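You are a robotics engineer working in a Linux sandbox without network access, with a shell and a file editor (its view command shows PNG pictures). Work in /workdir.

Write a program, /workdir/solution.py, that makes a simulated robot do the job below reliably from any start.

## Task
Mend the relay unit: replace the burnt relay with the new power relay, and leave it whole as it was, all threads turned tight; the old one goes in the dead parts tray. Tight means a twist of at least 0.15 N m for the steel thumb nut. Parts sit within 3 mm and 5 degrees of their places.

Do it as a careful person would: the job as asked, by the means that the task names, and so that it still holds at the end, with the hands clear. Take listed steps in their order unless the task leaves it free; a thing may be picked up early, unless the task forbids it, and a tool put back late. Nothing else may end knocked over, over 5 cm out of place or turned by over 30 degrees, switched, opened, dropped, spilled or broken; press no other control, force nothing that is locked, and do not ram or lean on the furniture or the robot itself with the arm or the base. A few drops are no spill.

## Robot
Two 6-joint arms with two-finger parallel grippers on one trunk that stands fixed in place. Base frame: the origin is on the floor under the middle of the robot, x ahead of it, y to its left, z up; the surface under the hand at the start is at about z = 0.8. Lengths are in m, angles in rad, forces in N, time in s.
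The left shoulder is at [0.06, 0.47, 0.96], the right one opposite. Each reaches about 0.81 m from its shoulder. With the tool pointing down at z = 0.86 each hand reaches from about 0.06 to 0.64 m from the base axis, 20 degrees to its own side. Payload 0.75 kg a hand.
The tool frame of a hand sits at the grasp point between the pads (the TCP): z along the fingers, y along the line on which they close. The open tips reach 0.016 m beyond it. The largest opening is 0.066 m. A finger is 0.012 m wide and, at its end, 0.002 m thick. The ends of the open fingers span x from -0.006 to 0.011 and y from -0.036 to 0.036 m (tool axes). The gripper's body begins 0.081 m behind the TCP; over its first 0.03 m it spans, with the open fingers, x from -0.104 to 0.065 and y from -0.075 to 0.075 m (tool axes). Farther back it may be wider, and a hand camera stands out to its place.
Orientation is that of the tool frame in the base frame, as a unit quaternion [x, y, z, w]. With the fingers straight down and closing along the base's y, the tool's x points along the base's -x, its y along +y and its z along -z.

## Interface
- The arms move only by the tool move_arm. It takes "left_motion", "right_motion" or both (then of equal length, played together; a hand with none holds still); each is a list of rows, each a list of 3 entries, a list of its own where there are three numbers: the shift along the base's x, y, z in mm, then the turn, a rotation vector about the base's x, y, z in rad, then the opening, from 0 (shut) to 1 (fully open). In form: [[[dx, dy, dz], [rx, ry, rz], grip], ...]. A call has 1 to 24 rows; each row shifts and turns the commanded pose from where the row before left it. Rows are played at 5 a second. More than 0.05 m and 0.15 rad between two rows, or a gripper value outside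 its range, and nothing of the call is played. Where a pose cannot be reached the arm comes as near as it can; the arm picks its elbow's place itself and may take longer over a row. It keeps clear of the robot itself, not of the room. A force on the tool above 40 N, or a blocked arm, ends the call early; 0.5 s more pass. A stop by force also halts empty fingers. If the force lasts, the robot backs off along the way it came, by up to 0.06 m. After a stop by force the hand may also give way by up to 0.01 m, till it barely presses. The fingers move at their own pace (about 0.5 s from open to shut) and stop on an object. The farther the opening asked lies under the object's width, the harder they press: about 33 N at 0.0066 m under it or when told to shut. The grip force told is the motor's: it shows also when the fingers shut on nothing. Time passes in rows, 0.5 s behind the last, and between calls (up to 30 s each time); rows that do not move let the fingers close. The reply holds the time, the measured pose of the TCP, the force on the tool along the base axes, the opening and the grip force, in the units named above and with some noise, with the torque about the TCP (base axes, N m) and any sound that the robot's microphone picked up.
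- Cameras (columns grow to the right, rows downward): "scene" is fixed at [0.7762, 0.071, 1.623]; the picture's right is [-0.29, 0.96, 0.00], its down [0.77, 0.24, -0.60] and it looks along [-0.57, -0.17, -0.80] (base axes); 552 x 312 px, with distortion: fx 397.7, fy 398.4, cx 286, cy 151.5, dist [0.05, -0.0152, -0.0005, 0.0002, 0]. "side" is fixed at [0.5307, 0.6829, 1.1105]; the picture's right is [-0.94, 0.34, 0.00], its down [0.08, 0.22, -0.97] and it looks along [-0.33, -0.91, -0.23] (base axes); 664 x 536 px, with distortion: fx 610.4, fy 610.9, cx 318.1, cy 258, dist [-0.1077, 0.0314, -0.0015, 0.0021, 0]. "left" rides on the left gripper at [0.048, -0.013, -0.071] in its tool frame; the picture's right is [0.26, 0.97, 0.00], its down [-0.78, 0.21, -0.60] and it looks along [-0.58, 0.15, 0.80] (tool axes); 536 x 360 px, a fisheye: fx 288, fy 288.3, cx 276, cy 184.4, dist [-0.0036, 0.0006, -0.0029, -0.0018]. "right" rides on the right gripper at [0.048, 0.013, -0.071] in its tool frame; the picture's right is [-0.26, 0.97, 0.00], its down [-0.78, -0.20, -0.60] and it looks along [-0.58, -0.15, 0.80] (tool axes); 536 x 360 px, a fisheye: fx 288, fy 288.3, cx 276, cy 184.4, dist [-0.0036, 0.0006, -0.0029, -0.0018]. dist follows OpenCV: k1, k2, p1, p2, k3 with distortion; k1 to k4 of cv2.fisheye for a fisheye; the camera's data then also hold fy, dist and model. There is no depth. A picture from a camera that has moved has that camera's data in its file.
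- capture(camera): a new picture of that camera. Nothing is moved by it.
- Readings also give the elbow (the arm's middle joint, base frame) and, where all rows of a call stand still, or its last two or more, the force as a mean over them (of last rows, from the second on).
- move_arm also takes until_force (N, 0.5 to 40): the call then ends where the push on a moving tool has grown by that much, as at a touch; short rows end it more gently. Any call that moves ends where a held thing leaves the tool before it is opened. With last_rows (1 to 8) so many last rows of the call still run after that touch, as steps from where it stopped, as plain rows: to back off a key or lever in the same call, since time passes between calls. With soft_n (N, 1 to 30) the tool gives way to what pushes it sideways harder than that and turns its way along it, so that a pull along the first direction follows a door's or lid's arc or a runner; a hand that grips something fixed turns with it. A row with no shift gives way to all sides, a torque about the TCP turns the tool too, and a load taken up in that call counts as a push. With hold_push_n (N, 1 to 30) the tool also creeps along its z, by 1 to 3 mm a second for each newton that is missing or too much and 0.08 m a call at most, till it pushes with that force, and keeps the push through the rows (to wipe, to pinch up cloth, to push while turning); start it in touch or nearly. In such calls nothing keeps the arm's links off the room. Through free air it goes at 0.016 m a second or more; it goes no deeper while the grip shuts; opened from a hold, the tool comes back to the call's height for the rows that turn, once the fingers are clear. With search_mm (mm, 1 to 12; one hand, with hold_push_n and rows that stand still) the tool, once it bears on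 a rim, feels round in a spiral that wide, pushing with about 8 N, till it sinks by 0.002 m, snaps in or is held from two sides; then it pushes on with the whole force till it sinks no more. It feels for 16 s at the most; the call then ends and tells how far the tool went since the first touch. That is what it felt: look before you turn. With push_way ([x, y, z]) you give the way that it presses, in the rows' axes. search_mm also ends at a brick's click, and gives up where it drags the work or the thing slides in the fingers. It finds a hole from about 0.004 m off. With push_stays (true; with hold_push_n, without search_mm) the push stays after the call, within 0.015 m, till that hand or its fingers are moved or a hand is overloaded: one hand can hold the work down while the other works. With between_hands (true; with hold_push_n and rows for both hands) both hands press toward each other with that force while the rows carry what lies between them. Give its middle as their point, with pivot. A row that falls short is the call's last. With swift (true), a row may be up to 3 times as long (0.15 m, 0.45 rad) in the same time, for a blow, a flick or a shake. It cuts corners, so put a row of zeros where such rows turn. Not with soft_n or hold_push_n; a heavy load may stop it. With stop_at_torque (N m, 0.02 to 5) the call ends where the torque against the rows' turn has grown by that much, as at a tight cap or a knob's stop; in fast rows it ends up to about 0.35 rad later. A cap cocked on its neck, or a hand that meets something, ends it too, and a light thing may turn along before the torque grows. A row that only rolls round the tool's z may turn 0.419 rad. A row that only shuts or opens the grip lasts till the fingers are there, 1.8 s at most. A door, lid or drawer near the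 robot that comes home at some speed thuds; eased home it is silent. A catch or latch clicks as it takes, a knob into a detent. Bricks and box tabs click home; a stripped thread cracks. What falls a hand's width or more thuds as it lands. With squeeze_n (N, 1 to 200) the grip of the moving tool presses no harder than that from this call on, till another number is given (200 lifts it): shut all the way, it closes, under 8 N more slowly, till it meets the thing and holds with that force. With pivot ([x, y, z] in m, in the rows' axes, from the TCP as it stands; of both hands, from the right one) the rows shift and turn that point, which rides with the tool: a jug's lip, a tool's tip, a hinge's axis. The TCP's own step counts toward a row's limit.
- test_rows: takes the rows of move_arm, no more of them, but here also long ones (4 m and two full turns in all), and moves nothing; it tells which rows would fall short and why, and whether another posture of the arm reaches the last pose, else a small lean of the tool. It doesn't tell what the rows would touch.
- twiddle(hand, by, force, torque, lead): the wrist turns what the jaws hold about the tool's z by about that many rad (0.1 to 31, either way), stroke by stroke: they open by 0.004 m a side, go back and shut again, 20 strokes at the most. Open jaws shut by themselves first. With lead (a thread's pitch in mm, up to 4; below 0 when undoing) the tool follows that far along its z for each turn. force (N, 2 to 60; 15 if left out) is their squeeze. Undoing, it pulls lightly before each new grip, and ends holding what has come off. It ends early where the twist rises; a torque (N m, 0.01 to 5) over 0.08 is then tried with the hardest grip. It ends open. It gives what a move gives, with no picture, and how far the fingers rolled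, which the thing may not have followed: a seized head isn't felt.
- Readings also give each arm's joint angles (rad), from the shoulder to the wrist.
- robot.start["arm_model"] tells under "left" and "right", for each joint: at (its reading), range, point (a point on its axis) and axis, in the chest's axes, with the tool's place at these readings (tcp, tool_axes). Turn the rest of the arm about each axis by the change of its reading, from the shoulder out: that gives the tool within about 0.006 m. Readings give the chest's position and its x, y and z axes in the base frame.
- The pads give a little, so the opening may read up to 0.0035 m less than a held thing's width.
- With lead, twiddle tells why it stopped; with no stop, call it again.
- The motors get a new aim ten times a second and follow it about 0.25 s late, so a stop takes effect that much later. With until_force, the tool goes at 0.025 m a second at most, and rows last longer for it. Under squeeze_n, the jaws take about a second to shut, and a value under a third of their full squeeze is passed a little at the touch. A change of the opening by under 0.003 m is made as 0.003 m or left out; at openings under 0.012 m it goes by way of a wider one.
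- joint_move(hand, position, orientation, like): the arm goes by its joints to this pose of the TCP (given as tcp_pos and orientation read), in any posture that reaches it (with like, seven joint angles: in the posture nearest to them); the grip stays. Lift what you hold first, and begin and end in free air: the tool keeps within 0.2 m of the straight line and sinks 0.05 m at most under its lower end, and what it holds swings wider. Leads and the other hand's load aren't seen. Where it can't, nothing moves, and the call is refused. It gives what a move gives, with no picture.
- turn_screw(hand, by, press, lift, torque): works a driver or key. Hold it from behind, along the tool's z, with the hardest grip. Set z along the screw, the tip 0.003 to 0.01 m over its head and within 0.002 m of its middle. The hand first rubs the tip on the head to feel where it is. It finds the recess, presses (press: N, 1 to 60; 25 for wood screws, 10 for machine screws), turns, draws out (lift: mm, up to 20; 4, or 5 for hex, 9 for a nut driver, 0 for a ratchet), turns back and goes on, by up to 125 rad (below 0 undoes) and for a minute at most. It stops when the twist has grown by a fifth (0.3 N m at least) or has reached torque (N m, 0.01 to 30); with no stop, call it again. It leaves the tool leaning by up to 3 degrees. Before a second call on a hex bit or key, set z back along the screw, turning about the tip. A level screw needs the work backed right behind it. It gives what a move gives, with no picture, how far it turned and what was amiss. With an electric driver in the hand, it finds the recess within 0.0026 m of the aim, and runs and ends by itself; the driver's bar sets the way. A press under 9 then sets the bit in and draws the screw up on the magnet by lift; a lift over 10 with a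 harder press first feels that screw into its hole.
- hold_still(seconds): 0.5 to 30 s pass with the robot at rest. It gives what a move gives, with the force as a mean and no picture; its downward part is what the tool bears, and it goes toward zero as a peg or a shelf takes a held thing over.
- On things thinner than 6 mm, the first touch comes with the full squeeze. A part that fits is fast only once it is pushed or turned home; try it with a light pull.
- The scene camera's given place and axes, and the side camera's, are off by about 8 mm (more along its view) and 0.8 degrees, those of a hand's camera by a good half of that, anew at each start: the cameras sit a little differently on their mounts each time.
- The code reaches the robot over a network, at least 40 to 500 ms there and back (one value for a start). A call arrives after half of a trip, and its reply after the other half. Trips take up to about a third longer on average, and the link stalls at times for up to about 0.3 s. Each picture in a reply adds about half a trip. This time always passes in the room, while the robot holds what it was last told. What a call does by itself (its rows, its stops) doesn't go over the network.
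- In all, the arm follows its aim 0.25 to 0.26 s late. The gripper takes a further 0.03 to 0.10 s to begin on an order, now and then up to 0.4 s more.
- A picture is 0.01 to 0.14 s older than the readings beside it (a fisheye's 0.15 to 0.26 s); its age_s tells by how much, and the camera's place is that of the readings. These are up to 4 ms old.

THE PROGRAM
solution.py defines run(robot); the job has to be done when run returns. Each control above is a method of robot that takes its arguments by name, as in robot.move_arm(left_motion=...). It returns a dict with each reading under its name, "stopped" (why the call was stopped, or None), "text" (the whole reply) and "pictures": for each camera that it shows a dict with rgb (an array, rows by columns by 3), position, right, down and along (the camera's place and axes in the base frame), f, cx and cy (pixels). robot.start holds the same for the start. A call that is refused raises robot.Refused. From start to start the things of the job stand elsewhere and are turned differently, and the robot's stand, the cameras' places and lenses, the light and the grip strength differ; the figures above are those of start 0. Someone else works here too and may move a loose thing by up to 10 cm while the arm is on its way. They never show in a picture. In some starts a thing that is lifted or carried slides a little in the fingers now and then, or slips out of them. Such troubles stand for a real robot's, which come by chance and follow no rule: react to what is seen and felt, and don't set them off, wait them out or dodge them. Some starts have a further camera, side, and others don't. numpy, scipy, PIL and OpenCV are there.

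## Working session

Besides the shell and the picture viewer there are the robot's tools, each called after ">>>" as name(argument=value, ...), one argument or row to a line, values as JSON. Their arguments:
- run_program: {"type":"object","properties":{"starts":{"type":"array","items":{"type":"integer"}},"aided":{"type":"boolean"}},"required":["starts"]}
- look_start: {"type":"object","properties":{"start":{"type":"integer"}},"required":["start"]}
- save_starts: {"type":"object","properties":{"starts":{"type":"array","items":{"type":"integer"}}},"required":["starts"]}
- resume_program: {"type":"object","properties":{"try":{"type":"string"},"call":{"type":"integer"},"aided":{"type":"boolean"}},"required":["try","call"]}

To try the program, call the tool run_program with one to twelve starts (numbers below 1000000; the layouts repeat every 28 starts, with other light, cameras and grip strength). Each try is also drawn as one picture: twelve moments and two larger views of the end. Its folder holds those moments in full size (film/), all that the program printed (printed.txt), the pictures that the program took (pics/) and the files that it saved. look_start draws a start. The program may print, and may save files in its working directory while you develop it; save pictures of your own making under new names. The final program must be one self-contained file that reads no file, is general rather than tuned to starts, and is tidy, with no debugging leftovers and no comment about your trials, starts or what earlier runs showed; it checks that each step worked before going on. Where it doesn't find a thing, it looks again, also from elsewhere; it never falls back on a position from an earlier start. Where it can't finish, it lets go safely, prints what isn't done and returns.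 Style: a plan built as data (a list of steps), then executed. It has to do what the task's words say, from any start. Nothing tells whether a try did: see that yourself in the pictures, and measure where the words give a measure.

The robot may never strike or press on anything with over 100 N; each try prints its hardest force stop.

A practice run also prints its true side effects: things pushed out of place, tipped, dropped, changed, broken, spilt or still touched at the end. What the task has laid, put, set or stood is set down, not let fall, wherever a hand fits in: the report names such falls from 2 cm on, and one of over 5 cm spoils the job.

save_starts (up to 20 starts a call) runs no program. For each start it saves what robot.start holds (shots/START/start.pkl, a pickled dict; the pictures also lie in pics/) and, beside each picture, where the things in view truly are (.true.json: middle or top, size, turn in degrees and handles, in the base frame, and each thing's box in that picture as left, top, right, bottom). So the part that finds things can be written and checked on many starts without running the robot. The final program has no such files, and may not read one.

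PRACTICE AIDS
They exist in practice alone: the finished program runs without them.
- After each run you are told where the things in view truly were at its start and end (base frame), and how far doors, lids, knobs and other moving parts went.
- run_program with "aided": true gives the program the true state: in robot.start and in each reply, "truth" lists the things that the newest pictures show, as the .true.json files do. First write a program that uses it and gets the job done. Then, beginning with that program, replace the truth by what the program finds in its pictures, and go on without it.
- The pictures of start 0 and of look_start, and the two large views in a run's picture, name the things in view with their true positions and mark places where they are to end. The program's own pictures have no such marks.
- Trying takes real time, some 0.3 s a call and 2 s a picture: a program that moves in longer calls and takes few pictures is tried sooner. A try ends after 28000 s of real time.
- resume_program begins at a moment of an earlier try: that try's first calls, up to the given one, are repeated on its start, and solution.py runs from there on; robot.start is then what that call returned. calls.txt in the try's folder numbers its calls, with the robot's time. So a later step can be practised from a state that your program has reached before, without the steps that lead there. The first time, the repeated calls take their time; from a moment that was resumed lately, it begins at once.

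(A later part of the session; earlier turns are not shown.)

>>> run_program(
  starts=[55,247,248,249,250,252,253,254,255,256,257,258],
)

```text
start 55: the program ran to its end; ended at 1662 s after 1196 calls; force stops 0; side effects: none; picture: runs/070_start55/film.png
truly, at the start (base frame, m): relay unit middle [0.405, 0.0, 0.849], turned -108.0 degrees; unit cover middle [0.405, 0.0, 0.864], turned -108.0 degrees; power relay middle [0.38, -0.169, 0.814], turned -89.0 degrees; steel thumb nut middle [0.439, 0.063, 0.892], turned -108.0 degrees; steel thumb nut middle [0.394, -0.07, 0.892], turned -108.0 degrees; dead parts tray top [0.406, 0.22, 0.804], turned -117.0 degrees; relay holder middle [0.398, -0.235, 0.814], turned -95.0 degrees; dead parts tray middle [0.406, 0.22, 0.812], turned -117.0 degrees; tin signal modulator middle [0.578, -0.093, 0.813], turned -98.0 degrees; red wire middle [0.581, -0.117, 0.803]; orange wire middle [0.589, -0.116, 0.805]; blue wire middle [0.59, -0.131, 0.804]; 20-pin memory chip marked 006 middle [0.554, 0.0, 0.805], turned -102.0 degrees; black wire middle [0.601, -0.122, 0.807]; 20-pin memory chip marked 005 middle [0.564, -0.001, 0.805], turned -112.0 degrees; black wire middle [0.602, -0.134, 0.808]
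truly, at the end (base frame, m): relay unit middle [0.398, -0.006, 0.849], turned -106.0 degrees; unit cover middle [0.397, -0.007, 0.864], turned -106.0 degrees; power relay middle [0.37, 0.001, 0.855], turned -106.0 degrees; steel thumb nut middle [0.428, 0.058, 0.892], turned -103.0 degrees; steel thumb nut middle [0.39, -0.077, 0.892], turned -95.0 degrees; burnt relay middle [0.406, 0.223, 0.816], turned -128.0 degrees; dead parts tray top [0.406, 0.22, 0.804], turned -117.0 degrees; chip tester test key middle [0.568, 0.512, 0.84], slid to -0.0 (shut 0.0, open 0.002); chip tester power switch middle [0.567, 0.444, 0.845], slid to 0.0 (shut 0.0, open 0.012); chip tray middle [0.55, 0.66, 0.805], turned -90.0 degrees; test socket lid middle [0.613, 0.506, 0.853], turned to -0.0 degrees (shut 0.0, open 105.0); cell tester load key middle [0.568, -0.409, 0.828], slid to -0.0 (shut 0.0, open 0.002); cell contact slider middle [0.55, -0.359, 0.839], slid to 0.0 (shut 0.0, open 0.007); chip tester middle [0.595, 0.47, 0.828], turned -90.0 degrees; solder reel middle [0.545, -0.735, 0.812], turned -82.0 degrees; cell tester middle [0.58, -0.385, 0.821], turned -90.0 degrees
truly, parts that move: chip tester test key slides from 0 (shut) to 2 (open) mm: -0 at the start, -0 to -0 on the way, -0 at the end; chip tester power switch slides from 0 (shut) to 12 (open) mm: 0 at the start, 0 to 0 on the way, 0 at the end; test socket lid turns from 0 (shut) to 105 (open) degrees: -0 at the start, -0 to -0 on the way, -0 at the end; cell contact slider slides from 0 (shut) to 7 (open) mm: 0 at the start, 0 to 0 on the way, 0 at the end; cell tester load key slides from 0 (shut) to 2 (open) mm: -0 at the start, -0 to -0 on the way, -0 at the end; sprung cell contact slides from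 0 (shut) to 4 (open) mm: -0 at the start, -0 to -0 on the way, -0 at the end
Could not plug in the new relay: the new relay is not home.
The relay unit is mended.

start 247: the program ran to its end; ended at 1434 s after 1083 calls; force stops 0; side effects: none; picture: runs/070_start247/film.png
truly, at the start (base frame, m): relay unit middle [0.319, -0.086, 0.849], turned -80.0 degrees; unit cover middle [0.319, -0.086, 0.864], turned -80.0 degrees; power relay middle [0.383, -0.287, 0.816], turned 83.0 degrees; steel thumb nut middle [0.319, -0.015, 0.892], turned -80.0 degrees; steel thumb nut middle [0.343, -0.152, 0.892], turned -80.0 degrees; dead parts tray top [0.355, 0.205, 0.804], turned -82.0 degrees; relay holder middle [0.441, -0.26, 0.814], turned -90.0 degrees; dead parts tray middle [0.355, 0.205, 0.812], turned -82.0 degrees; tin signal modulator middle [0.578, -0.143, 0.813], turned -98.0 degrees; red wire middle [0.581, -0.167, 0.803]; blue wire middle [0.59, -0.181, 0.804]; orange wire middle [0.589, -0.166, 0.805]; cell contact slider middle [0.55, -0.409, 0.839], slid to 0.0 (shut 0.0, open 0.007); black wire middle [0.602, -0.184, 0.808]; black wire middle [0.601, -0.172, 0.807]; 20-pin memory chip marked 006 middle [0.554, -0.049, 0.805], turned -102.0 degrees
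truly, at the end (base frame, m): relay unit middle [0.313, -0.092, 0.849], turned -77.0 degrees; unit cover middle [0.313, -0.091, 0.864], turned -77.0 degrees; power relay middle [0.286, -0.098, 0.855], turned -77.0 degrees; steel thumb nut middle [0.309, -0.021, 0.892], turned -72.0 degrees; steel thumb nut middle [0.34, -0.157, 0.892], turned -81.0 degrees; burnt relay middle [0.352, 0.208, 0.816], turned -134.0 degrees; dead parts tray top [0.355, 0.205, 0.804], turned -82.0 degrees; spare memory chip middle [0.524, 0.582, 0.806], turned -90.0 degrees; chip tester test key middle [0.568, 0.462, 0.84], slid to -0.0 (shut 0.0, open 0.002); spare memory chip middle [0.55, 0.582, 0.806], turned -98.0 degrees; chip tray middle [0.55, 0.61, 0.805], turned -90.0 degrees; spare memory chip middle [0.576, 0.582, 0.806], turned -82.0 degrees; chip tester power switch middle [0.567, 0.394, 0.845], slid to 0.0 (shut 0.0, open 0.012); aa battery middle [0.56, -0.583, 0.807], turned 0.0 degrees; test socket lid middle [0.613, 0.456, 0.853], turned to -0.0 degrees (shut 0.0, open 105.0); chip tester middle [0.595, 0.42, 0.828], turned -90.0 degrees
truly, parts that move: cell contact slider slides from 0 (shut) to 7 (open) mm: 0 at the start, 0 to 0 on the way, 0 at the end; cell tester load key slides from 0 (shut) to 2 (open) mm: -0 at the start, -0 to -0 on the way, -0 at the end; chip tester test key slides from 0 (shut) to 2 (open) mm: -0 at the start, -0 to -0 on the way, -0 at the end; chip tester power switch slides from 0 (shut) to 12 (open) mm: 0 at the start, 0 to 0 on the way, 0 at the end; test socket lid turns from 0 (shut) to 105 (open) degrees: -0 at the start, -0 to -0 on the way, -0 at the end
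Could not plug in the new relay: the new relay is not home.
The relay unit is mended.

start 248: the program ran to its end; ended at 1687 s after 1162 calls; force stops 0; side effects: none; picture: runs/070_start248/film.png
truly, at the start (base frame, m): relay unit middle [0.344, -0.065, 0.849], turned -116.0 degrees; unit cover middle [0.344, -0.065, 0.864], turned -116.0 degrees; power relay middle [0.425, -0.235, 0.822], turned 101.0 degrees; steel thumb nut middle [0.385, -0.007, 0.892], turned -116.0 degrees; steel thumb nut middle [0.325, -0.133, 0.892], turned -116.0 degrees; dead parts tray top [0.364, 0.13, 0.804], turned -10.0 degrees; dead parts tray middle [0.364, 0.13, 0.812], turned -10.0 degrees; relay holder middle [0.437, -0.273, 0.814], turned -82.0 degrees; jumper board middle [0.567, 0.067, 0.811], turned -73.0 degrees; edge connector adapter middle [0.55, 0.002, 0.804], turned -95.0 degrees; 20-pin memory chip marked 006 middle [0.554, -0.049, 0.805], turned -102.0 degrees; clear relay middle [0.598, -0.008, 0.812], turned -83.0 degrees; 20-pin memory chip marked 005 middle [0.564, -0.05, 0.805], turned -112.0 degrees; printer port bracket middle [0.627, 0.078, 0.813], turned -82.0 degrees; tin signal modulator middle [0.578, -0.143, 0.813], turned -98.0 degrees; 16-pin memory chip middle [0.578, -0.054, 0.805], turned -98.0 degrees
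truly, at the end (base frame, m): relay unit middle [0.334, -0.072, 0.849], turned -112.0 degrees; unit cover middle [0.334, -0.072, 0.864], turned -112.0 degrees; power relay middle [0.308, -0.061, 0.856], turned -112.0 degrees; steel thumb nut middle [0.371, -0.012, 0.892], turned -106.0 degrees; steel thumb nut middle [0.319, -0.142, 0.892], turned -154.0 degrees; burnt relay middle [0.358, 0.135, 0.816], turned -138.0 degrees; dead parts tray top [0.364, 0.13, 0.804], turned -10.0 degrees; chip tester test key middle [0.568, 0.462, 0.84], slid to -0.0 (shut 0.0, open 0.002); chip tray middle [0.55, 0.61, 0.805], turned -90.0 degrees; cell contact slider middle [0.55, -0.409, 0.839], slid to 0.0 (shut 0.0, open 0.007); aa battery middle [0.56, -0.555, 0.807], turned 0.0 degrees; aa battery middle [0.56, -0.527, 0.807], turned 0.0 degrees; cell tester load key middle [0.568, -0.459, 0.828], slid to -0.0 (shut 0.0, open 0.002); aa battery middle [0.56, -0.583, 0.807], turned 0.0 degrees; chip tester power switch middle [0.567, 0.394, 0.845], slid to 0.0 (shut 0.0, open 0.012); test socket lid middle [0.613, 0.456, 0.853], turned to -0.0 degrees (shut 0.0, open 105.0)
truly, parts that move: cell contact slider slides from 0 (shut) to 7 (open) mm: 0 at the start, 0 to 0 on the way, 0 at the end; cell tester load key slides from 0 (shut) to 2 (open) mm: -0 at the start, -0 to -0 on the way, -0 at the end; test socket lid turns from 0 (shut) to 105 (open) degrees: -0 at the start, -0 to -0 on the way, -0 at the end; chip tester power switch slides from 0 (shut) to 12 (open) mm: 0 at the start, 0 to 0 on the way, 0 at the end; chip tester test key slides from 0 (shut) to 2 (open) mm: -0 at the start, -0 to -0 on the way, -0 at the end
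Could not stand the new relay up: the new relay slipped out of the right hand.
Could not take off the right nut: the thumb nut slipped out of the right hand.
Could not plug in the new relay: the new relay is not home.
The relay unit is mended.

start 249: the program ran to its end; ended at 1979 s after 1223 calls; force stops 0; side effects: none; picture: runs/070_start249/film.png
truly, at the start (base frame, m): relay unit middle [0.463, -0.056, 0.849], turned -61.0 degrees; unit cover middle [0.463, -0.056, 0.864], turned -61.0 degrees; power relay middle [0.526, -0.293, 0.822], turned 52.0 degrees; steel thumb nut middle [0.439, 0.011, 0.892], turned -61.0 degrees; steel thumb nut middle [0.507, -0.112, 0.892], turned -61.0 degrees; dead parts tray top [0.54, 0.215, 0.804], turned -97.0 degrees; dead parts tray middle [0.54, 0.215, 0.812], turned -97.0 degrees; relay holder middle [0.538, -0.253, 0.814], turned -63.0 degrees; jumper board middle [0.667, 0.067, 0.811], turned -73.0 degrees; edge connector adapter middle [0.65, 0.001, 0.804], turned -95.0 degrees; 20-pin memory chip marked 006 middle [0.654, -0.05, 0.805], turned -102.0 degrees; 20-pin memory chip marked 005 middle [0.664, -0.051, 0.805], turned -112.0 degrees; clear relay middle [0.698, -0.008, 0.812], turned -83.0 degrees; 16-pin memory chip middle [0.678, -0.054, 0.805], turned -98.0 degrees; printer port bracket middle [0.727, 0.078, 0.813], turned -82.0 degrees
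truly, at the end (base frame, m): relay unit middle [0.461, -0.057, 0.849], turned -61.0 degrees; unit cover middle [0.461, -0.058, 0.864], turned -61.0 degrees; power relay middle [0.437, -0.071, 0.855], turned -61.0 degrees; steel thumb nut middle [0.438, 0.01, 0.892], turned -8.0 degrees; steel thumb nut middle [0.506, -0.113, 0.892], turned -35.0 degrees; burnt relay middle [0.535, 0.218, 0.816], turned -118.0 degrees; dead parts tray top [0.54, 0.215, 0.804], turned -97.0 degrees; chip tester test key middle [0.668, 0.462, 0.84], slid to -0.0 (shut 0.0, open 0.002); chip tray middle [0.65, 0.61, 0.805], turned -90.0 degrees; chip tester power switch middle [0.667, 0.394, 0.845], slid to 0.0 (shut 0.0, open 0.012); aa battery middle [0.66, -0.555, 0.807], turned 0.0 degrees; aa battery middle [0.66, -0.583, 0.807], turned 0.0 degrees; cell contact slider middle [0.65, -0.409, 0.839], slid to 0.0 (shut 0.0, open 0.007); aa battery middle [0.66, -0.527, 0.807], turned 0.0 degrees; test socket lid middle [0.713, 0.456, 0.853], turned to -0.0 degrees (shut 0.0, open 105.0)
truly, parts that move: cell contact slider slides from 0 (shut) to 7 (open) mm: 0 at the start, 0 to 0 on the way, 0 at the end; chip tester test key slides from 0 (shut) to 2 (open) mm: -0 at the start, -0 to -0 on the way, -0 at the end; cell tester load key slides from 0 (shut) to 2 (open) mm: -0 at the start, -0 to -0 on the way, -0 at the end; chip tester power switch slides from 0 (shut) to 12 (open) mm: 0 at the start, 0 to 0 on the way, 0 at the end; test socket lid turns from 0 (shut) to 105 (open) degrees: -0 at the start, -0 to -0 on the way, -0 at the end; sprung cell contact slides from 0 (shut) to 4 (open) mm: -0 at the start, -0 to -0 on the way, -0 at the end
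The relay unit is mended.

start 250: the program ran to its end; ended at 1694 s after 1063 calls; force stops 0; side effects: none; picture: runs/070_start250/film.png
truly, at the start (base frame, m): relay unit middle [0.391, -0.128, 0.849], turned -83.0 degrees; unit cover middle [0.391, -0.128, 0.864], turned -83.0 degrees; power relay middle [0.381, -0.313, 0.822], turned 121.0 degrees; steel thumb nut middle [0.395, -0.057, 0.892], turned -83.0 degrees; steel thumb nut middle [0.411, -0.196, 0.892], turned -83.0 degrees; dead parts tray top [0.434, 0.061, 0.804], turned 86.0 degrees; dead parts tray middle [0.434, 0.061, 0.812], turned 86.0 degrees; jumper board middle [0.567, 0.017, 0.811], turned -73.0 degrees; edge connector adapter middle [0.55, -0.049, 0.804], turned -95.0 degrees; 20-pin memory chip marked 006 middle [0.554, -0.1, 0.805], turned -102.0 degrees; 20-pin memory chip marked 005 middle [0.564, -0.101, 0.805], turned -112.0 degrees; clear relay middle [0.598, -0.058, 0.812], turned -83.0 degrees; 16-pin memory chip middle [0.578, -0.104, 0.805], turned -98.0 degrees; printer port bracket middle [0.627, 0.028, 0.813], turned -82.0 degrees; slot cover middle [0.597, -0.128, 0.805], turned -59.0 degrees; nylon plug middle [0.618, -0.105, 0.808], turned -66.0 degrees
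truly, at the end (base frame, m): relay unit middle [0.387, -0.129, 0.849], turned -82.0 degrees; unit cover middle [0.387, -0.129, 0.864], turned -82.0 degrees; power relay middle [0.352, -0.086, 0.855], turned -82.0 degrees; power relay middle [0.359, -0.133, 0.855], turned -82.0 degrees; steel thumb nut middle [0.389, -0.058, 0.892], turned -99.0 degrees; steel thumb nut middle [0.409, -0.197, 0.892], turned -76.0 degrees; burnt relay middle [0.435, 0.066, 0.816], turned -137.0 degrees; dead parts tray top [0.434, 0.061, 0.804], turned 86.0 degrees; relay holder middle [0.415, -0.336, 0.814], turned -79.0 degrees; spare memory chip middle [0.55, 0.532, 0.806], turned -98.0 degrees; chip tray middle [0.55, 0.56, 0.805], turned -90.0 degrees; aa battery middle [0.56, -0.577, 0.807], turned 0.0 degrees; aa battery middle [0.56, -0.605, 0.807], turned 0.0 degrees; aa battery middle [0.56, -0.633, 0.807], turned 0.0 degrees; chip tester test key middle [0.568, 0.412, 0.84], slid to -0.0 (shut 0.0, open 0.002); cell tester middle [0.58, -0.485, 0.821], turned -90.0 degrees
truly, parts that move: cell contact slider slides from 0 (shut) to 7 (open) mm: 0 at the start, 0 to 0 on the way, 0 at the end; cell tester load key slides from 0 (shut) to 2 (open) mm: -0 at the start, -0 to -0 on the way, -0 at the end; chip tester test key slides from 0 (shut) to 2 (open) mm: -0 at the start, -0 to -0 on the way, -0 at the end; chip tester power switch slides from 0 (shut) to 12 (open) mm: 0 at the start, 0 to 0 on the way, 0 at the end; sprung cell contact slides from 0 (shut) to 4 (open) mm: -0 at the start, -0 to -0 on the way, -0 at the end; test socket lid turns from 0 (shut) to 105 (open) degrees: -0 at the start, -0 to -0 on the way, -0 at the end
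The relay unit is mended.

start 252: the program ran to its end; ended at 1680 s after 1078 calls; force stops 0; side effects: none; picture: runs/070_start252/film.png
truly, at the start (base frame, m): relay unit middle [0.378, -0.079, 0.849], turned -116.0 degrees; unit cover middle [0.378, -0.079, 0.864], turned -116.0 degrees; power relay middle [0.435, -0.354, 0.817], turned 99.0 degrees; steel thumb nut middle [0.42, -0.021, 0.892], turned -116.0 degrees; steel thumb nut middle [0.358, -0.147, 0.892], turned -116.0 degrees; dead parts tray top [0.424, 0.144, 0.804], turned -100.0 degrees; relay holder middle [0.46, -0.299, 0.814], turned -90.0 degrees; dead parts tray middle [0.424, 0.144, 0.812], turned -100.0 degrees; 20-pin memory chip marked 006 middle [0.604, -0.099, 0.805], turned -102.0 degrees; 20-pin memory chip marked 005 middle [0.614, -0.1, 0.805], turned -112.0 degrees; edge connector adapter middle [0.6, -0.048, 0.804], turned -95.0 degrees; tin signal modulator middle [0.628, -0.193, 0.813], turned -98.0 degrees; 16-pin memory chip middle [0.628, -0.104, 0.805], turned -98.0 degrees; red wire middle [0.631, -0.217, 0.803]; orange wire middle [0.639, -0.216, 0.805]; blue wire middle [0.64, -0.231, 0.804]
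truly, at the end (base frame, m): relay unit middle [0.375, -0.081, 0.849], turned -114.0 degrees; unit cover middle [0.375, -0.081, 0.864], turned -114.0 degrees; power relay middle [0.349, -0.07, 0.855], turned -114.0 degrees; steel thumb nut middle [0.414, -0.022, 0.892], turned -109.0 degrees; steel thumb nut middle [0.357, -0.15, 0.892], turned -113.0 degrees; burnt relay middle [0.421, 0.148, 0.816], turned -133.0 degrees; dead parts tray top [0.424, 0.144, 0.804], turned -100.0 degrees; spare memory chip middle [0.574, 0.532, 0.806], turned -90.0 degrees; cell contact slider middle [0.6, -0.459, 0.839], slid to 0.0 (shut 0.0, open 0.007); relay holder middle [0.46, -0.299, 0.814], turned -90.0 degrees; spare memory chip middle [0.6, 0.532, 0.806], turned -98.0 degrees; chip tray middle [0.6, 0.56, 0.805], turned -90.0 degrees; cell tester load key middle [0.618, -0.509, 0.828], slid to -0.0 (shut 0.0, open 0.002); aa battery middle [0.61, -0.577, 0.807], turned 0.0 degrees; aa battery middle [0.61, -0.605, 0.807], turned 0.0 degrees; chip tester test key middle [0.618, 0.412, 0.84], slid to -0.0 (shut 0.0, open 0.002)
truly, parts that move: cell contact slider slides from 0 (shut) to 7 (open) mm: 0 at the start, 0 to 0 on the way, 0 at the end; cell tester load key slides from 0 (shut) to 2 (open) mm: -0 at the start, -0 to -0 on the way, -0 at the end; chip tester power switch slides from 0 (shut) to 12 (open) mm: 0 at the start, 0 to 0 on the way, 0 at the end; test socket lid turns from 0 (shut) to 105 (open) degrees: -0 at the start, -0 to -0 on the way, -0 at the end; chip tester test key slides from 0 (shut) to 2 (open) mm: -0 at the start, -0 to -0 on the way, -0 at the end
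The relay unit is mended.

start 253: the program ran to its end; ended at 1674 s after 1225 calls; force stops 0; side effects: none; picture: runs/070_start253/film.png
truly, at the start (base frame, m): relay unit middle [0.416, -0.08, 0.849], turned -72.0 degrees; unit cover middle [0.416, -0.08, 0.864], turned -72.0 degrees; power relay middle [0.477, -0.278, 0.822], turned 36.0 degrees; steel thumb nut middle [0.405, -0.01, 0.892], turned -72.0 degrees; steel thumb nut middle [0.449, -0.143, 0.892], turned -72.0 degrees; dead parts tray top [0.474, 0.116, 0.804], turned -84.0 degrees; dead parts tray middle [0.474, 0.116, 0.812], turned -84.0 degrees; relay holder middle [0.528, -0.267, 0.814], turned -118.0 degrees
truly, at the end (base frame, m): relay unit middle [0.411, -0.083, 0.849], turned -72.0 degrees; unit cover middle [0.411, -0.083, 0.864], turned -72.0 degrees; power relay middle [0.369, -0.046, 0.855], turned -72.0 degrees; power relay middle [0.384, -0.092, 0.855], turned -72.0 degrees; steel thumb nut middle [0.4, -0.013, 0.892], turned -53.0 degrees; steel thumb nut middle [0.444, -0.146, 0.892], turned -15.0 degrees; burnt relay middle [0.467, 0.123, 0.816], turned -129.0 degrees; dead parts tray top [0.474, 0.116, 0.804], turned -84.0 degrees; spare memory chip middle [0.624, 0.532, 0.806], turned -90.0 degrees; relay holder middle [0.528, -0.267, 0.814], turned -118.0 degrees; aa battery middle [0.66, -0.577, 0.807], turned 0.0 degrees; spare memory chip middle [0.65, 0.532, 0.806], turned -98.0 degrees; chip tray middle [0.65, 0.56, 0.805], turned -90.0 degrees; aa battery middle [0.66, -0.605, 0.807], turned 0.0 degrees; aa battery middle [0.66, -0.633, 0.807], turned 0.0 degrees
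truly, parts that move: cell contact slider slides from 0 (shut) to 7 (open) mm: 0 at the start, 0 to 0 on the way, 0 at the end; chip tester test key slides from 0 (shut) to 2 (open) mm: -0 at the start, -0 to -0 on the way, -0 at the end; cell tester load key slides from 0 (shut) to 2 (open) mm: -0 at the start, -0 to -0 on the way, -0 at the end; chip tester power switch slides from 0 (shut) to 12 (open) mm: 0 at the start, 0 to 0 on the way, 0 at the end; test socket lid turns from 0 (shut) to 105 (open) degrees: -0 at the start, -0 to -0 on the way, -0 at the end; sprung cell contact slides from 0 (shut) to 4 (open) mm: -0 at the start, -0 to -0 on the way, -0 at the end
The relay unit is mended.

start 254: the program ran to its end; ended at 1502 s after 1076 calls; force stops 0; side effects: none; picture: runs/070_start254/film.png
truly, at the start (base frame, m): relay unit middle [0.401, -0.111, 0.849], turned -87.0 degrees; unit cover middle [0.401, -0.111, 0.864], turned -87.0 degrees; power relay middle [0.412, -0.357, 0.814], turned -66.0 degrees; steel thumb nut middle [0.409, -0.041, 0.892], turned -87.0 degrees; steel thumb nut middle [0.416, -0.181, 0.892], turned -87.0 degrees; dead parts tray top [0.431, 0.166, 0.804], turned -86.0 degrees; dead parts tray middle [0.431, 0.166, 0.812], turned -86.0 degrees; jumper board middle [0.567, 0.017, 0.811], turned -73.0 degrees; relay holder middle [0.43, -0.28, 0.814], turned -76.0 degrees; edge connector adapter middle [0.55, -0.049, 0.804], turned -95.0 degrees; 20-pin memory chip marked 006 middle [0.554, -0.1, 0.805], turned -102.0 degrees; printer port bracket middle [0.627, 0.028, 0.813], turned -82.0 degrees; clear relay middle [0.598, -0.058, 0.812], turned -83.0 degrees; 20-pin memory chip marked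 005 middle [0.564, -0.101, 0.805], turned -112.0 degrees; 16-pin memory chip middle [0.578, -0.104, 0.805], turned -98.0 degrees; chip tester power switch middle [0.567, 0.344, 0.845], slid to 0.0 (shut 0.0, open 0.012)
truly, at the end (base frame, m): relay unit middle [0.387, -0.119, 0.849], turned -82.0 degrees; unit cover middle [0.387, -0.119, 0.864], turned -82.0 degrees; power relay middle [0.36, -0.123, 0.856], turned -82.0 degrees; steel thumb nut middle [0.39, -0.048, 0.892], turned -82.0 degrees; steel thumb nut middle [0.409, -0.187, 0.892], turned -73.0 degrees; burnt relay middle [0.427, 0.167, 0.816], turned -131.0 degrees; dead parts tray top [0.431, 0.166, 0.804], turned -86.0 degrees; spare memory chip middle [0.524, 0.532, 0.806], turned -90.0 degrees; cell contact slider middle [0.55, -0.459, 0.839], slid to 0.0 (shut 0.0, open 0.007); cell tester load key middle [0.568, -0.509, 0.828], slid to -0.0 (shut 0.0, open 0.002); spare memory chip middle [0.55, 0.532, 0.806], turned -98.0 degrees; chip tray middle [0.55, 0.56, 0.805], turned -90.0 degrees; aa battery middle [0.56, -0.577, 0.807], turned 0.0 degrees; aa battery middle [0.56, -0.605, 0.807], turned 0.0 degrees; aa battery middle [0.56, -0.633, 0.807], turned 0.0 degrees; cell tester middle [0.58, -0.485, 0.821], turned -90.0 degrees
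truly, parts that move: chip tester power switch slides from 0 (shut) to 12 (open) mm: 0 at the start, 0 to 0 on the way, 0 at the end; cell contact slider slides from 0 (shut) to 7 (open) mm: 0 at the start, 0 to 0 on the way, 0 at the end; cell tester load key slides from 0 (shut) to 2 (open) mm: -0 at the start, -0 to -0 on the way, -0 at the end; chip tester test key slides from 0 (shut) to 2 (open) mm: -0 at the start, -0 to -0 on the way, -0 at the end; sprung cell contact slides from 0 (shut) to 4 (open) mm: -0 at the start, -0 to -0 on the way, -0 at the end; test socket lid turns from 0 (shut) to 105 (open) degrees: -0 at the start, -0 to -0 on the way, -0 at the end
Could not plug in the new relay: the new relay is not home.
The relay unit is mended.

start 255: the program ran to its end; ended at 1319 s after 998 calls; force stops 0; side effects: none; picture: runs/070_start255/film.png
truly, at the start (base frame, m): relay unit middle [0.342, -0.055, 0.849], turned -109.0 degrees; unit cover middle [0.342, -0.055, 0.864], turned -109.0 degrees; power relay middle [0.433, -0.269, 0.833], turned -98.0 degrees; steel thumb nut middle [0.376, 0.007, 0.892], turned -109.0 degrees; steel thumb nut middle [0.33, -0.125, 0.892], turned -109.0 degrees; dead parts tray top [0.408, 0.168, 0.804], turned -118.0 degrees; dead parts tray middle [0.408, 0.168, 0.812], turned -118.0 degrees; jumper board middle [0.567, 0.067, 0.811], turned -73.0 degrees; edge connector adapter middle [0.55, 0.002, 0.804], turned -95.0 degrees; 20-pin memory chip marked 006 middle [0.554, -0.049, 0.805], turned -102.0 degrees; relay holder middle [0.431, -0.269, 0.814], turned -98.0 degrees; clear relay middle [0.598, -0.008, 0.812], turned -83.0 degrees; 20-pin memory chip marked 005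 middle [0.564, -0.05, 0.805], turned -112.0 degrees; printer port bracket middle [0.627, 0.078, 0.813], turned -82.0 degrees; 16-pin memory chip middle [0.578, -0.054, 0.805], turned -98.0 degrees; ribbon cable middle [0.669, 0.064, 0.818], its own corners [[0.633, 0.099, 0.807], [0.64, 0.066, 0.806], [0.742, 0.012, 0.804], [0.754, 0.044, 0.805]], 73% lying open
truly, at the end (base frame, m): relay unit middle [0.337, -0.058, 0.849], turned -107.0 degrees; unit cover middle [0.336, -0.058, 0.864], turned -107.0 degrees; power relay middle [0.31, -0.05, 0.855], turned -107.0 degrees; steel thumb nut middle [0.369, 0.005, 0.892], turned -135.0 degrees; steel thumb nut middle [0.327, -0.129, 0.892], turned -93.0 degrees; burnt relay middle [0.406, 0.169, 0.816], turned -131.0 degrees; dead parts tray top [0.408, 0.168, 0.804], turned -118.0 degrees; cell contact slider middle [0.55, -0.409, 0.839], slid to 0.0 (shut 0.0, open 0.007); aa battery middle [0.56, -0.555, 0.807], turned 0.0 degrees; aa battery middle [0.56, -0.527, 0.807], turned 0.0 degrees; aa battery middle [0.56, -0.583, 0.807], turned 0.0 degrees; cell tester load key middle [0.568, -0.459, 0.828], slid to -0.0 (shut 0.0, open 0.002); cell tester middle [0.58, -0.435, 0.821], turned -90.0 degrees; relay holder middle [0.43, -0.269, 0.814], turned -98.0 degrees; chip tester middle [0.595, 0.42, 0.828], turned -90.0 degrees; solder reel middle [0.545, -0.785, 0.812], turned -82.0 degrees
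truly, parts that move: cell contact slider slides from 0 (shut) to 7 (open) mm: 0 at the start, 0 to 0 on the way, 0 at the end; cell tester load key slides from 0 (shut) to 2 (open) mm: -0 at the start, -0 to -0 on the way, -0 at the end; chip tester test key slides from 0 (shut) to 2 (open) mm: -0 at the start, -0 to -0 on the way, -0 at the end; chip tester power switch slides from 0 (shut) to 12 (open) mm: 0 at the start, 0 to 0 on the way, 0 at the end; test socket lid turns from 0 (shut) to 105 (open) degrees: -0 at the start, -0 to -0 on the way, -0 at the end; sprung cell contact slides from 0 (shut) to 4 (open) mm: -0 at the start, -0 to -0 on the way, -0 at the end
The relay unit is mended.

start 256: the program ran to its end; ended at 1806 s after 1209 calls; force stops 0; side effects: none; picture: runs/070_start256/film.png
truly, at the start (base frame, m): relay unit middle [0.49, -0.139, 0.849], turned -70.0 degrees; unit cover middle [0.49, -0.139, 0.864], turned -70.0 degrees; power relay middle [0.461, -0.309, 0.822], turned 107.0 degrees; steel thumb nut middle [0.478, -0.069, 0.892], turned -70.0 degrees; steel thumb nut middle [0.525, -0.201, 0.892], turned -70.0 degrees; dead parts tray top [0.524, 0.103, 0.804], turned -115.0 degrees; relay holder middle [0.476, -0.334, 0.814], turned -73.0 degrees; dead parts tray middle [0.524, 0.103, 0.812], turned -115.0 degrees; tin signal modulator middle [0.678, -0.243, 0.813], turned -98.0 degrees; 20-pin memory chip marked 006 middle [0.654, -0.149, 0.805], turned -102.0 degrees; jumper board middle [0.667, -0.033, 0.811], turned -73.0 degrees; red wire middle [0.681, -0.267, 0.803]; 20-pin memory chip marked 005 middle [0.664, -0.15, 0.805], turned -112.0 degrees; orange wire middle [0.689, -0.266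, 0.805]; blue wire middle [0.69, -0.281, 0.804]; edge connector adapter middle [0.65, -0.098, 0.804], turned -95.0 degrees
truly, at the end (base frame, m): relay unit middle [0.479, -0.142, 0.849], turned -68.0 degrees; unit cover middle [0.48, -0.142, 0.864], turned -68.0 degrees; power relay middle [0.453, -0.153, 0.855], turned -68.0 degrees; steel thumb nut middle [0.465, -0.073, 0.892], turned -50.0 degrees; steel thumb nut middle [0.516, -0.203, 0.892], turned -63.0 degrees; burnt relay middle [0.524, 0.105, 0.816], turned -126.0 degrees; dead parts tray top [0.524, 0.103, 0.804], turned -115.0 degrees; relay holder middle [0.476, -0.334, 0.814], turned -73.0 degrees; cell contact slider middle [0.65, -0.509, 0.839], slid to 0.0 (shut 0.0, open 0.007); spare memory chip middle [0.624, 0.482, 0.806], turned -90.0 degrees; cell tester load key middle [0.668, -0.559, 0.828], slid to -0.0 (shut 0.0, open 0.002); aa battery middle [0.66, -0.627, 0.807], turned 0.0 degrees
truly, parts that move: cell contact slider slides from 0 (shut) to 7 (open) mm: 0 at the start, 0 to 0 on the way, 0 at the end; chip tester power switch slides from 0 (shut) to 12 (open) mm: 0 at the start, 0 to 0 on the way, 0 at the end; sprung cell contact slides from 0 (shut) to 4 (open) mm: -0 at the start, -0 to -0 on the way, -0 at the end; cell tester load key slides from 0 (shut) to 2 (open) mm: -0 at the start, -0 to -0 on the way, -0 at the end; chip tester test key slides from 0 (shut) to 2 (open) mm: -0 at the start, -0 to -0 on the way, -0 at the end; test socket lid turns from 0 (shut) to 105 (open) degrees: -0 at the start, -0 to -0 on the way, -0 at the end
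Could not stand the new relay up: the right fingers missed the new relay.
The relay unit is mended.

start 257: the program ran to its end; ended at 1620 s after 1119 calls; force stops 0; side effects: none; picture: runs/070_start257/film.png
truly, at the start (base frame, m): relay unit middle [0.288, -0.027, 0.849], turned -91.0 degrees; unit cover middle [0.288, -0.027, 0.864], turned -91.0 degrees; power relay middle [0.415, -0.142, 0.818], turned 48.0 degrees; steel thumb nut middle [0.301, 0.043, 0.892], turned -91.0 degrees; steel thumb nut middle [0.299, -0.097, 0.892], turned -91.0 degrees; dead parts tray top [0.375, 0.235, 0.804], turned -46.0 degrees; dead parts tray middle [0.375, 0.235, 0.812], turned -46.0 degrees; relay holder middle [0.4, -0.194, 0.814], turned -96.0 degrees; edge connector adapter middle [0.55, 0.101, 0.804], turned -95.0 degrees; 20-pin memory chip marked 006 middle [0.554, 0.05, 0.805], turned -102.0 degrees; jumper board middle [0.567, 0.167, 0.811], turned -73.0 degrees; 20-pin memory chip marked 005 middle [0.564, 0.049, 0.805], turned -112.0 degrees; 16-pin memory chip middle [0.578, 0.046, 0.805], turned -98.0 degrees; clear relay middle [0.598, 0.092, 0.812], turned -83.0 degrees; cell contact slider middle [0.55, -0.309, 0.839], slid to 0.0 (shut 0.0, open 0.007); slot cover middle [0.597, 0.022, 0.805], turned -59.0 degrees
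truly, at the end (base frame, m): relay unit middle [0.28, -0.035, 0.849], turned -87.0 degrees; unit cover middle [0.28, -0.035, 0.864], turned -87.0 degrees; power relay middle [0.252, -0.037, 0.855], turned -87.0 degrees; steel thumb nut middle [0.288, 0.035, 0.892], turned -83.0 degrees; steel thumb nut middle [0.296, -0.105, 0.892], turned -78.0 degrees; burnt relay middle [0.372, 0.236, 0.816], turned -130.0 degrees; dead parts tray top [0.375, 0.235, 0.804], turned -46.0 degrees; test socket lid middle [0.613, 0.556, 0.853], turned to -0.0 degrees (shut 0.0, open 105.0); aa battery middle [0.56, -0.483, 0.807], turned 0.0 degrees; chip tester middle [0.595, 0.52, 0.828], turned -90.0 degrees; solder reel middle [0.545, -0.685, 0.812], turned -82.0 degrees; aa battery middle [0.56, -0.455, 0.807], turned 0.0 degrees; aa battery middle [0.56, -0.427, 0.807], turned 0.0 degrees; chip tray middle [0.55, 0.71, 0.805], turned -90.0 degrees; cell tester load key middle [0.568, -0.359, 0.828], slid to -0.0 (shut 0.0, open 0.002); brass tip cleaner middle [0.547, -0.755, 0.81], turned -90.0 degrees
truly, parts that move: cell contact slider slides from 0 (shut) to 7 (open) mm: 0 at the start, 0 to 0 on the way, 0 at the end; cell tester load key slides from 0 (shut) to 2 (open) mm: -0 at the start, -0 to -0 on the way, -0 at the end; test socket lid turns from 0 (shut) to 105 (open) degrees: -0 at the start, -0 to -0 on the way, -0 at the end; chip tester power switch slides from 0 (shut) to 12 (open) mm: 0 at the start, 0 to 0 on the way, 0 at the end; chip tester test key slides from 0 (shut) to 2 (open) mm: -0 at the start, -0 to -0 on the way, -0 at the end; sprung cell contact slides from 0 (shut) to 4 (open) mm: -0 at the start, -0 to -0 on the way, -0 at the end
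Could not plug in the new relay: the new relay is not home.
The relay unit is mended.

start 258: the program ran to its end; ended at 1590 s after 1158 calls; force stops 0; side effects: none; picture: runs/070_start258/film.png
truly, at the start (base frame, m): relay unit middle [0.456, -0.169, 0.849], turned -75.0 degrees; unit cover middle [0.456, -0.169, 0.864], turned -75.0 degrees; power relay middle [0.555, -0.331, 0.822], turned -124.0 degrees; steel thumb nut middle [0.45, -0.098, 0.892], turned -75.0 degrees; steel thumb nut middle [0.485, -0.234, 0.892], turned -75.0 degrees; dead parts tray top [0.521, 0.106, 0.804], turned -120.0 degrees; relay holder middle [0.542, -0.363, 0.814], turned -92.0 degrees; dead parts tray middle [0.521, 0.106, 0.812], turned -120.0 degrees; cell contact slider middle [0.65, -0.509, 0.839], slid to 0.0 (shut 0.0, open 0.007); cell tester load key middle [0.668, -0.559, 0.828], slid to -0.0 (shut 0.0, open 0.002); red wire middle [0.681, -0.267, 0.803]; tin signal modulator middle [0.678, -0.243, 0.813], turned -98.0 degrees; blue wire middle [0.69, -0.281, 0.804]; cell tester middle [0.68, -0.535, 0.821], turned -90.0 degrees; orange wire middle [0.689, -0.266, 0.805]; jumper board middle [0.667, -0.033, 0.811], turned -73.0 degrees
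truly, at the end (base frame, m): relay unit middle [0.447, -0.171, 0.849], turned -73.0 degrees; unit cover middle [0.448, -0.171, 0.864], turned -73.0 degrees; power relay middle [0.407, -0.133, 0.855], turned -73.0 degrees; power relay middle [0.42, -0.179, 0.855], turned -73.0 degrees; steel thumb nut middle [0.438, -0.101, 0.892], turned -68.0 degrees; steel thumb nut middle [0.479, -0.235, 0.892], turned -77.0 degrees; burnt relay middle [0.519, 0.108, 0.816], turned -129.0 degrees; dead parts tray top [0.521, 0.105, 0.804], turned -120.0 degrees; relay holder middle [0.542, -0.363, 0.814], turned -92.0 degrees; spare memory chip middle [0.624, 0.482, 0.806], turned -90.0 degrees; chip tray middle [0.65, 0.51, 0.805], turned -90.0 degrees; spare memory chip middle [0.65, 0.482, 0.806], turned -98.0 degrees; aa battery middle [0.66, -0.627, 0.807], turned 0.0 degrees; cell tester middle [0.68, -0.535, 0.821], turned -90.0 degrees; aa battery middle [0.66, -0.655, 0.807], turned 0.0 degrees
truly, parts that move: cell contact slider slides from 0 (shut) to 7 (open) mm: 0 at the start, 0 to 0 on the way, 0 at the end; cell tester load key slides from 0 (shut) to 2 (open) mm: -0 at the start, -0 to -0 on the way, -0 at the end; chip tester test key slides from 0 (shut) to 2 (open) mm: -0 at the start, -0 to -0 on the way, -0 at the end; test socket lid turns from 0 (shut) to 105 (open) degrees: -0 at the start, -0 to -0 on the way, -0 at the end; chip tester power switch slides from 0 (shut) to 12 (open) mm: 0 at the start, 0 to 0 on the way, 0 at the end; sprung cell contact slides from 0 (shut) to 4 (open) mm: -0 at the start, -0 to -0 on the way, -0 at the end
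Could not plug in the new relay: the new relay is not home.
Could not put the cover on: the cover slipped out of the right hand.
The relay unit is mended.
```

```bash
cd /workdir && grep -n "def plug_relay" -B32 -A42 solution.py; grep -n "def misfit" -A20 solution.py; grep -n "def press" -A26 solution.py; grep -h "proud.*new relay" runs/0[3-6]*/log.txt | grep "T\[" | awk '{print $5,$6,$7,$8,$9,$10,$11,$12,$13}' | tail -25
```

```text
2024-    def in_tray(self, point):
2025-        return (np.abs(apply(inv(self.tray.pose), point)) < [0.06, 0.045, 0.035]).all()
2026-
2027-    def bin_burnt(self):
2028-        """The left hand, which reaches the tray, lays the burnt relay in it."""
2029-        left, right, burnt = self.left, self.right, self.burnt
2030-        if not left.load and not right.load:
2031-            self.find_relay(min(self.hands, key=lambda hand: hand.distance(burnt.pose)), burnt)
2032-            if burnt.fitted:
2033-                self.pull_burnt()
2034-            else:
2035-                hand = self.use(left if left.distance(burnt.pose) < 0.62 else right)
2036-                grip = self.best_grip(hand, burnt)
2037-                cramped = self.regrips > 1 or self.crowding(burnt, grip) > 0.002
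2038-                if cramped and self.in_tray((burnt.pose @ burnt.middle)[:3, 3]):
2039-                    return
2040-                self.regrips += 1
2041-                self.take_tumbled(hand, burnt, grip)
2042-        if not left.load:
2043-            self.hand_over()
2044-        elif right.load:
2045-            right.release(0.06)
2046-        self.use(left)
2047-        self.find_flat(left, self.tray)
2048-        centre = np.r_[self.tray.pose[:2, 3], BENCH]
2049-        R = squared(left.view(centre, 0, BENCH) @ left.hold, UP)[:3, :3]
2050-        left.put_down(burnt.shape.resting(R, centre + UP * 0.005))
2051-        shot = self.look_for(left, self.tray, centre, 0.05, 0.97, 0)
2052-        floor = shot.colours(shot.pixels(grid(centre + UP * 0.005, 0.04, 0.002))).mean(1)
2053-        if np.mean(floor < 0.5 * np.percentile(floor, 75)) < 0.08:
2054-            raise Trouble("the burnt relay does not show in the tray")
2055-
2056:    def plug_relay(self):
2057-        """Sets the new relay's pins in the socket, pushes it home, tries it with a light pull and looks at it."""
2058-        hand, relay = self.use(self.right), self.relay
2059-        self.fetch(hand, relay)
2060-        if not relay.fitted:
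2061-            self.approach(hand, self.unit, lambda: self.socket_pose() @ inv(hand.hold), (0.074, 0.04))
2062-            self.line_up(hand, lambda: self.socket_pose() @ shift(z=0.013))
2063-            self.seat(hand, self.socket_pose(), 0.012, 0.0065, 9)
2064-            self.mark(relay, True)
2065-        if not hand.load:
2066-            self.take_seated(relay)
2067-        hand.press(33, -9)
2068-        hand.release(0.04)
2069-        off = self.misfit(hand, relay, self.socket_pose, 0.001)
2070-        if max(norm(off[:2]), off[2]) > 0.002:
2071-            relay.lost = off[2] > 0.002
2072-            raise Trouble("the new relay is not home")
2073-
2074-    # ---- the end
2075-
2076-    def stand_clear(self):
2077-        for hand in self.hands:
2078-            hand.rest()
2079-
2080-    def loosen(self):
2081-        """Opens fingers that a mishap has left shut on something they do not carry."""
2082-        for hand in self.hands:
2083-            if not hand.load and hand.grip == 0:
2084-                hand.set_grip(hand.width + 0.014)
2085-
2086-    def let_go(self):
2087-        """Sets down whatever is held, on free bench, and takes the hands away."""
2088-        for hand in self.hands:
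2089-            try:
2090-                self.loosen()
2091-                if hand.load:
2092-                    part = hand.load
2093-                    room = COVER_ROOM if part is self.cover else [(0, 0.05)]
2094-                    point = self.free_place(hand, part, room, hand.tool[:3, 3])
2095-                    hand.put_down(part.shape.resting(hand.carried[:3, :3], point))
2096-                hand.rest()
2097-            except (Trouble, self.link.robot.Refused) as trouble:
2098-                print(f"The {hand.hand} hand could not clear away: {trouble}")
1603:    def misfit(self, hand, part, place, play):
1604-        """How far a part's top is seen from where it should be when the part sits at place()."""
1605-        def top():
1606-            return apply(place(), UP * part.level)
1607-
1608-        shot = self.approach(hand, self.unit, lambda: hand.view(top(), 0.005, top()[2]), (0.045,))
1609-        guesses = [place() @ shift(z=z * MM) for z in (0, 3, 6, 9)]
1610-        guesses += [place() @ pose(rot(np.multiply(axis, 80 * play)), UP * play) for axis in COMPASS[1:]]
1611-        spread = [play, play, 0.004, 40 * play, 40 * play, 0.01]
1612-        fit = best_fit(part.shape, [(shot, shot.pose)], guesses, spread, (4, 3, 2, 2))
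1613-        if fit.score < 0.4:
1614-            part.lost = True
1615-            raise Trouble(f"the {part.name} does not show in its place")
1616-        return apply(fit.pose, UP * part.level) - top()
1617-
1618-    # ---- small parts, however they lie
1619-
1620-    def crowding(self, part, T):
1621-        """By how much the open gripper, on its way in to this grip on a part, lacks room."""
1622-        points, needs = GRIPPER
1623-        points, needs = apply(T, np.vstack([points, points - UP * 0.025])), np.tile(needs, 2)
963:    def press(self, *forces):
964-        """Bears on something firm with each of these forces in turn, then takes the strain out of the arm."""
965-        start, asked = self.read_pose(), np.zeros(6)
966-        for force in forces:
967-            for _ in range(14):
968-                excess = self.read("force") - UP * force
969-                if norm(excess * [0.5, 0.5, 1]) < 2 or not -0.012 < gap(start, self.read_pose())[2] < 0.001:
970-                    break
971-                step = np.r_[np.clip(excess / [4000, 4000, 2500], -0.005, 0.005), 0, 0, 0]
972-                self.play([step, np.zeros(6)])
973-                asked += step
974-        for _ in range(3):
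975-            step = gap(start, self.read_pose()) - asked
976-            self.play([step / 2, step / 2, np.zeros(6)])
977-            asked += step
978-
979-    def feel_in(self, force):
980-        """Presses the load on the rim where it has caught, and feels round till it sinks."""
981-        self.play(np.zeros((3, 6)), hold_push_n=force, search_mm=3, push_way=[0, 0, -1])
982-        self.lag = np.zeros(6)
983-
984-    def set_grip(self, width):
985-        self.grip = float(np.clip(width / 0.066, 0, 1))
986-        self.play(np.zeros((2, 6)))
987-
988-    def shoot(self, masked=True):
989-        """A picture of the hand's camera, with its true place and the fingers masked."""
[-0.4 0.6 1.9] 0.99/221 T[428 -78 855 y-61.0 t2]
[-0.3 -0.4 0.2] 0.96/241 T[347 -70 855 y-114.0 t1]
[-0.4 -0.4 0.2] 0.92/234 T[386 -92 855 y-71.0 t1]
[-0.0 -0.0 -0.3] 0.90/228 T[369 -116 855 y-86.0 t0]
[-1.1 -0.5 5.9] 0.96/242 T[310 -48 860 y-107.0 t2]
[-0.4 -0.3 0.5] 0.90/228 T[310 -48 855 y-107.0 t1]
[-0.7 -0.2 0.1] 1.00/208 T[458 -151 855 y-69.0 t1]
[0.2 0.0 0.1] 0.96/243 T[257 -30 855 y-89.0 t0]
[-0.1 -0.1 0.3] 0.97/212 T[425 -178 855 y-75.0 t0]
[-0.6 -0.5 0.1] 1.00/205 T[325 -85 855 y-48.0 t1]
[0.2 -0.2 0.1] 0.92/233 T[308 -202 855 y-80.0 t0]
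[-0.3 -0.7 0.2] 0.94/237 T[377 9 855 y-108.0 t1]
[-2.5 -1.9 2.4] 0.93/235 T[374 6 857 y-107.0 t4]
[-0.2 0.3 0.7] 0.98/247 T[371 2 855 y-106.0 t0]
[-0.1 -1.1 0.3] 0.95/239 T[429 -95 855 y-122.0 t2]
[-0.5 -0.4 0.7] 0.95/241 T[351 -69 855 y-117.0 t1]
[-0.6 -0.9 5.2] 0.85/214 T[405 -71 860 y-100.0 t1]
[0.4 0.1 0.2] 0.88/220 T[398 -78 855 y-98.0 t1]
[-2.8 -0.8 0.5] 0.96/244 T[413 -81 855 y-75.0 t4]
[-0.5 -0.3 0.7] 0.96/241 T[412 -83 855 y-74.0 t1]
[-1.2 -0.7 0.5] 0.99/207 T[433 -74 855 y-61.0 t2]
[-0.7 -1.8 0.5] 0.88/221 T[373 6 855 y-106.0 t3]
[-0.2 0.5 0.7] 0.96/241 T[376 9 855 y-107.0 t1]
[0.1 0.2 0.3] 0.89/224 T[377 8 855 y-107.0 t1]
[-0.6 -0.4 0.8] 0.99/220 T[425 -179 855 y-75.0 t1]
```

View /workdir/runs/070_start254/film.png

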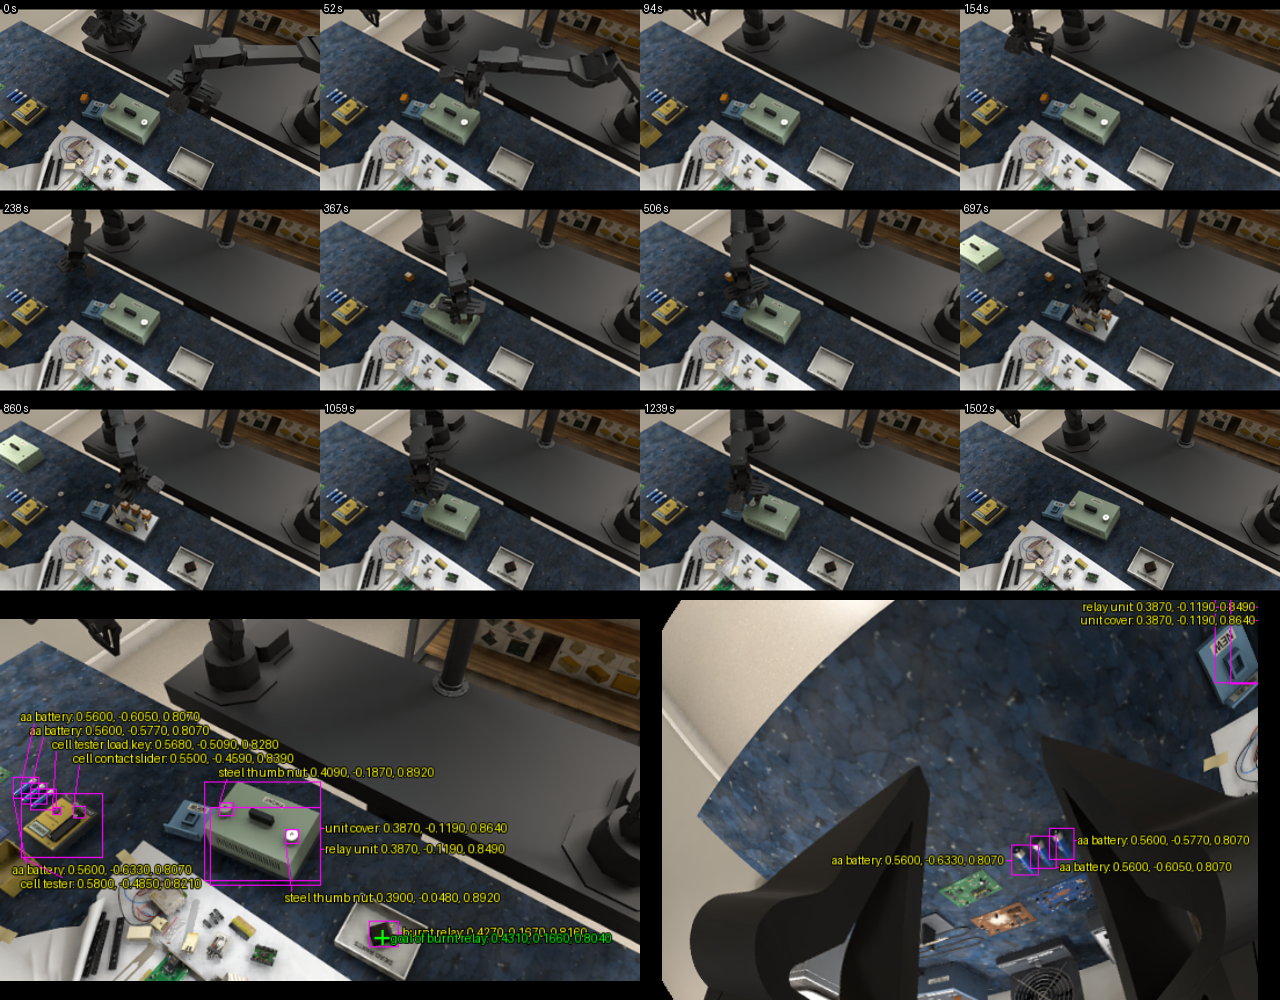

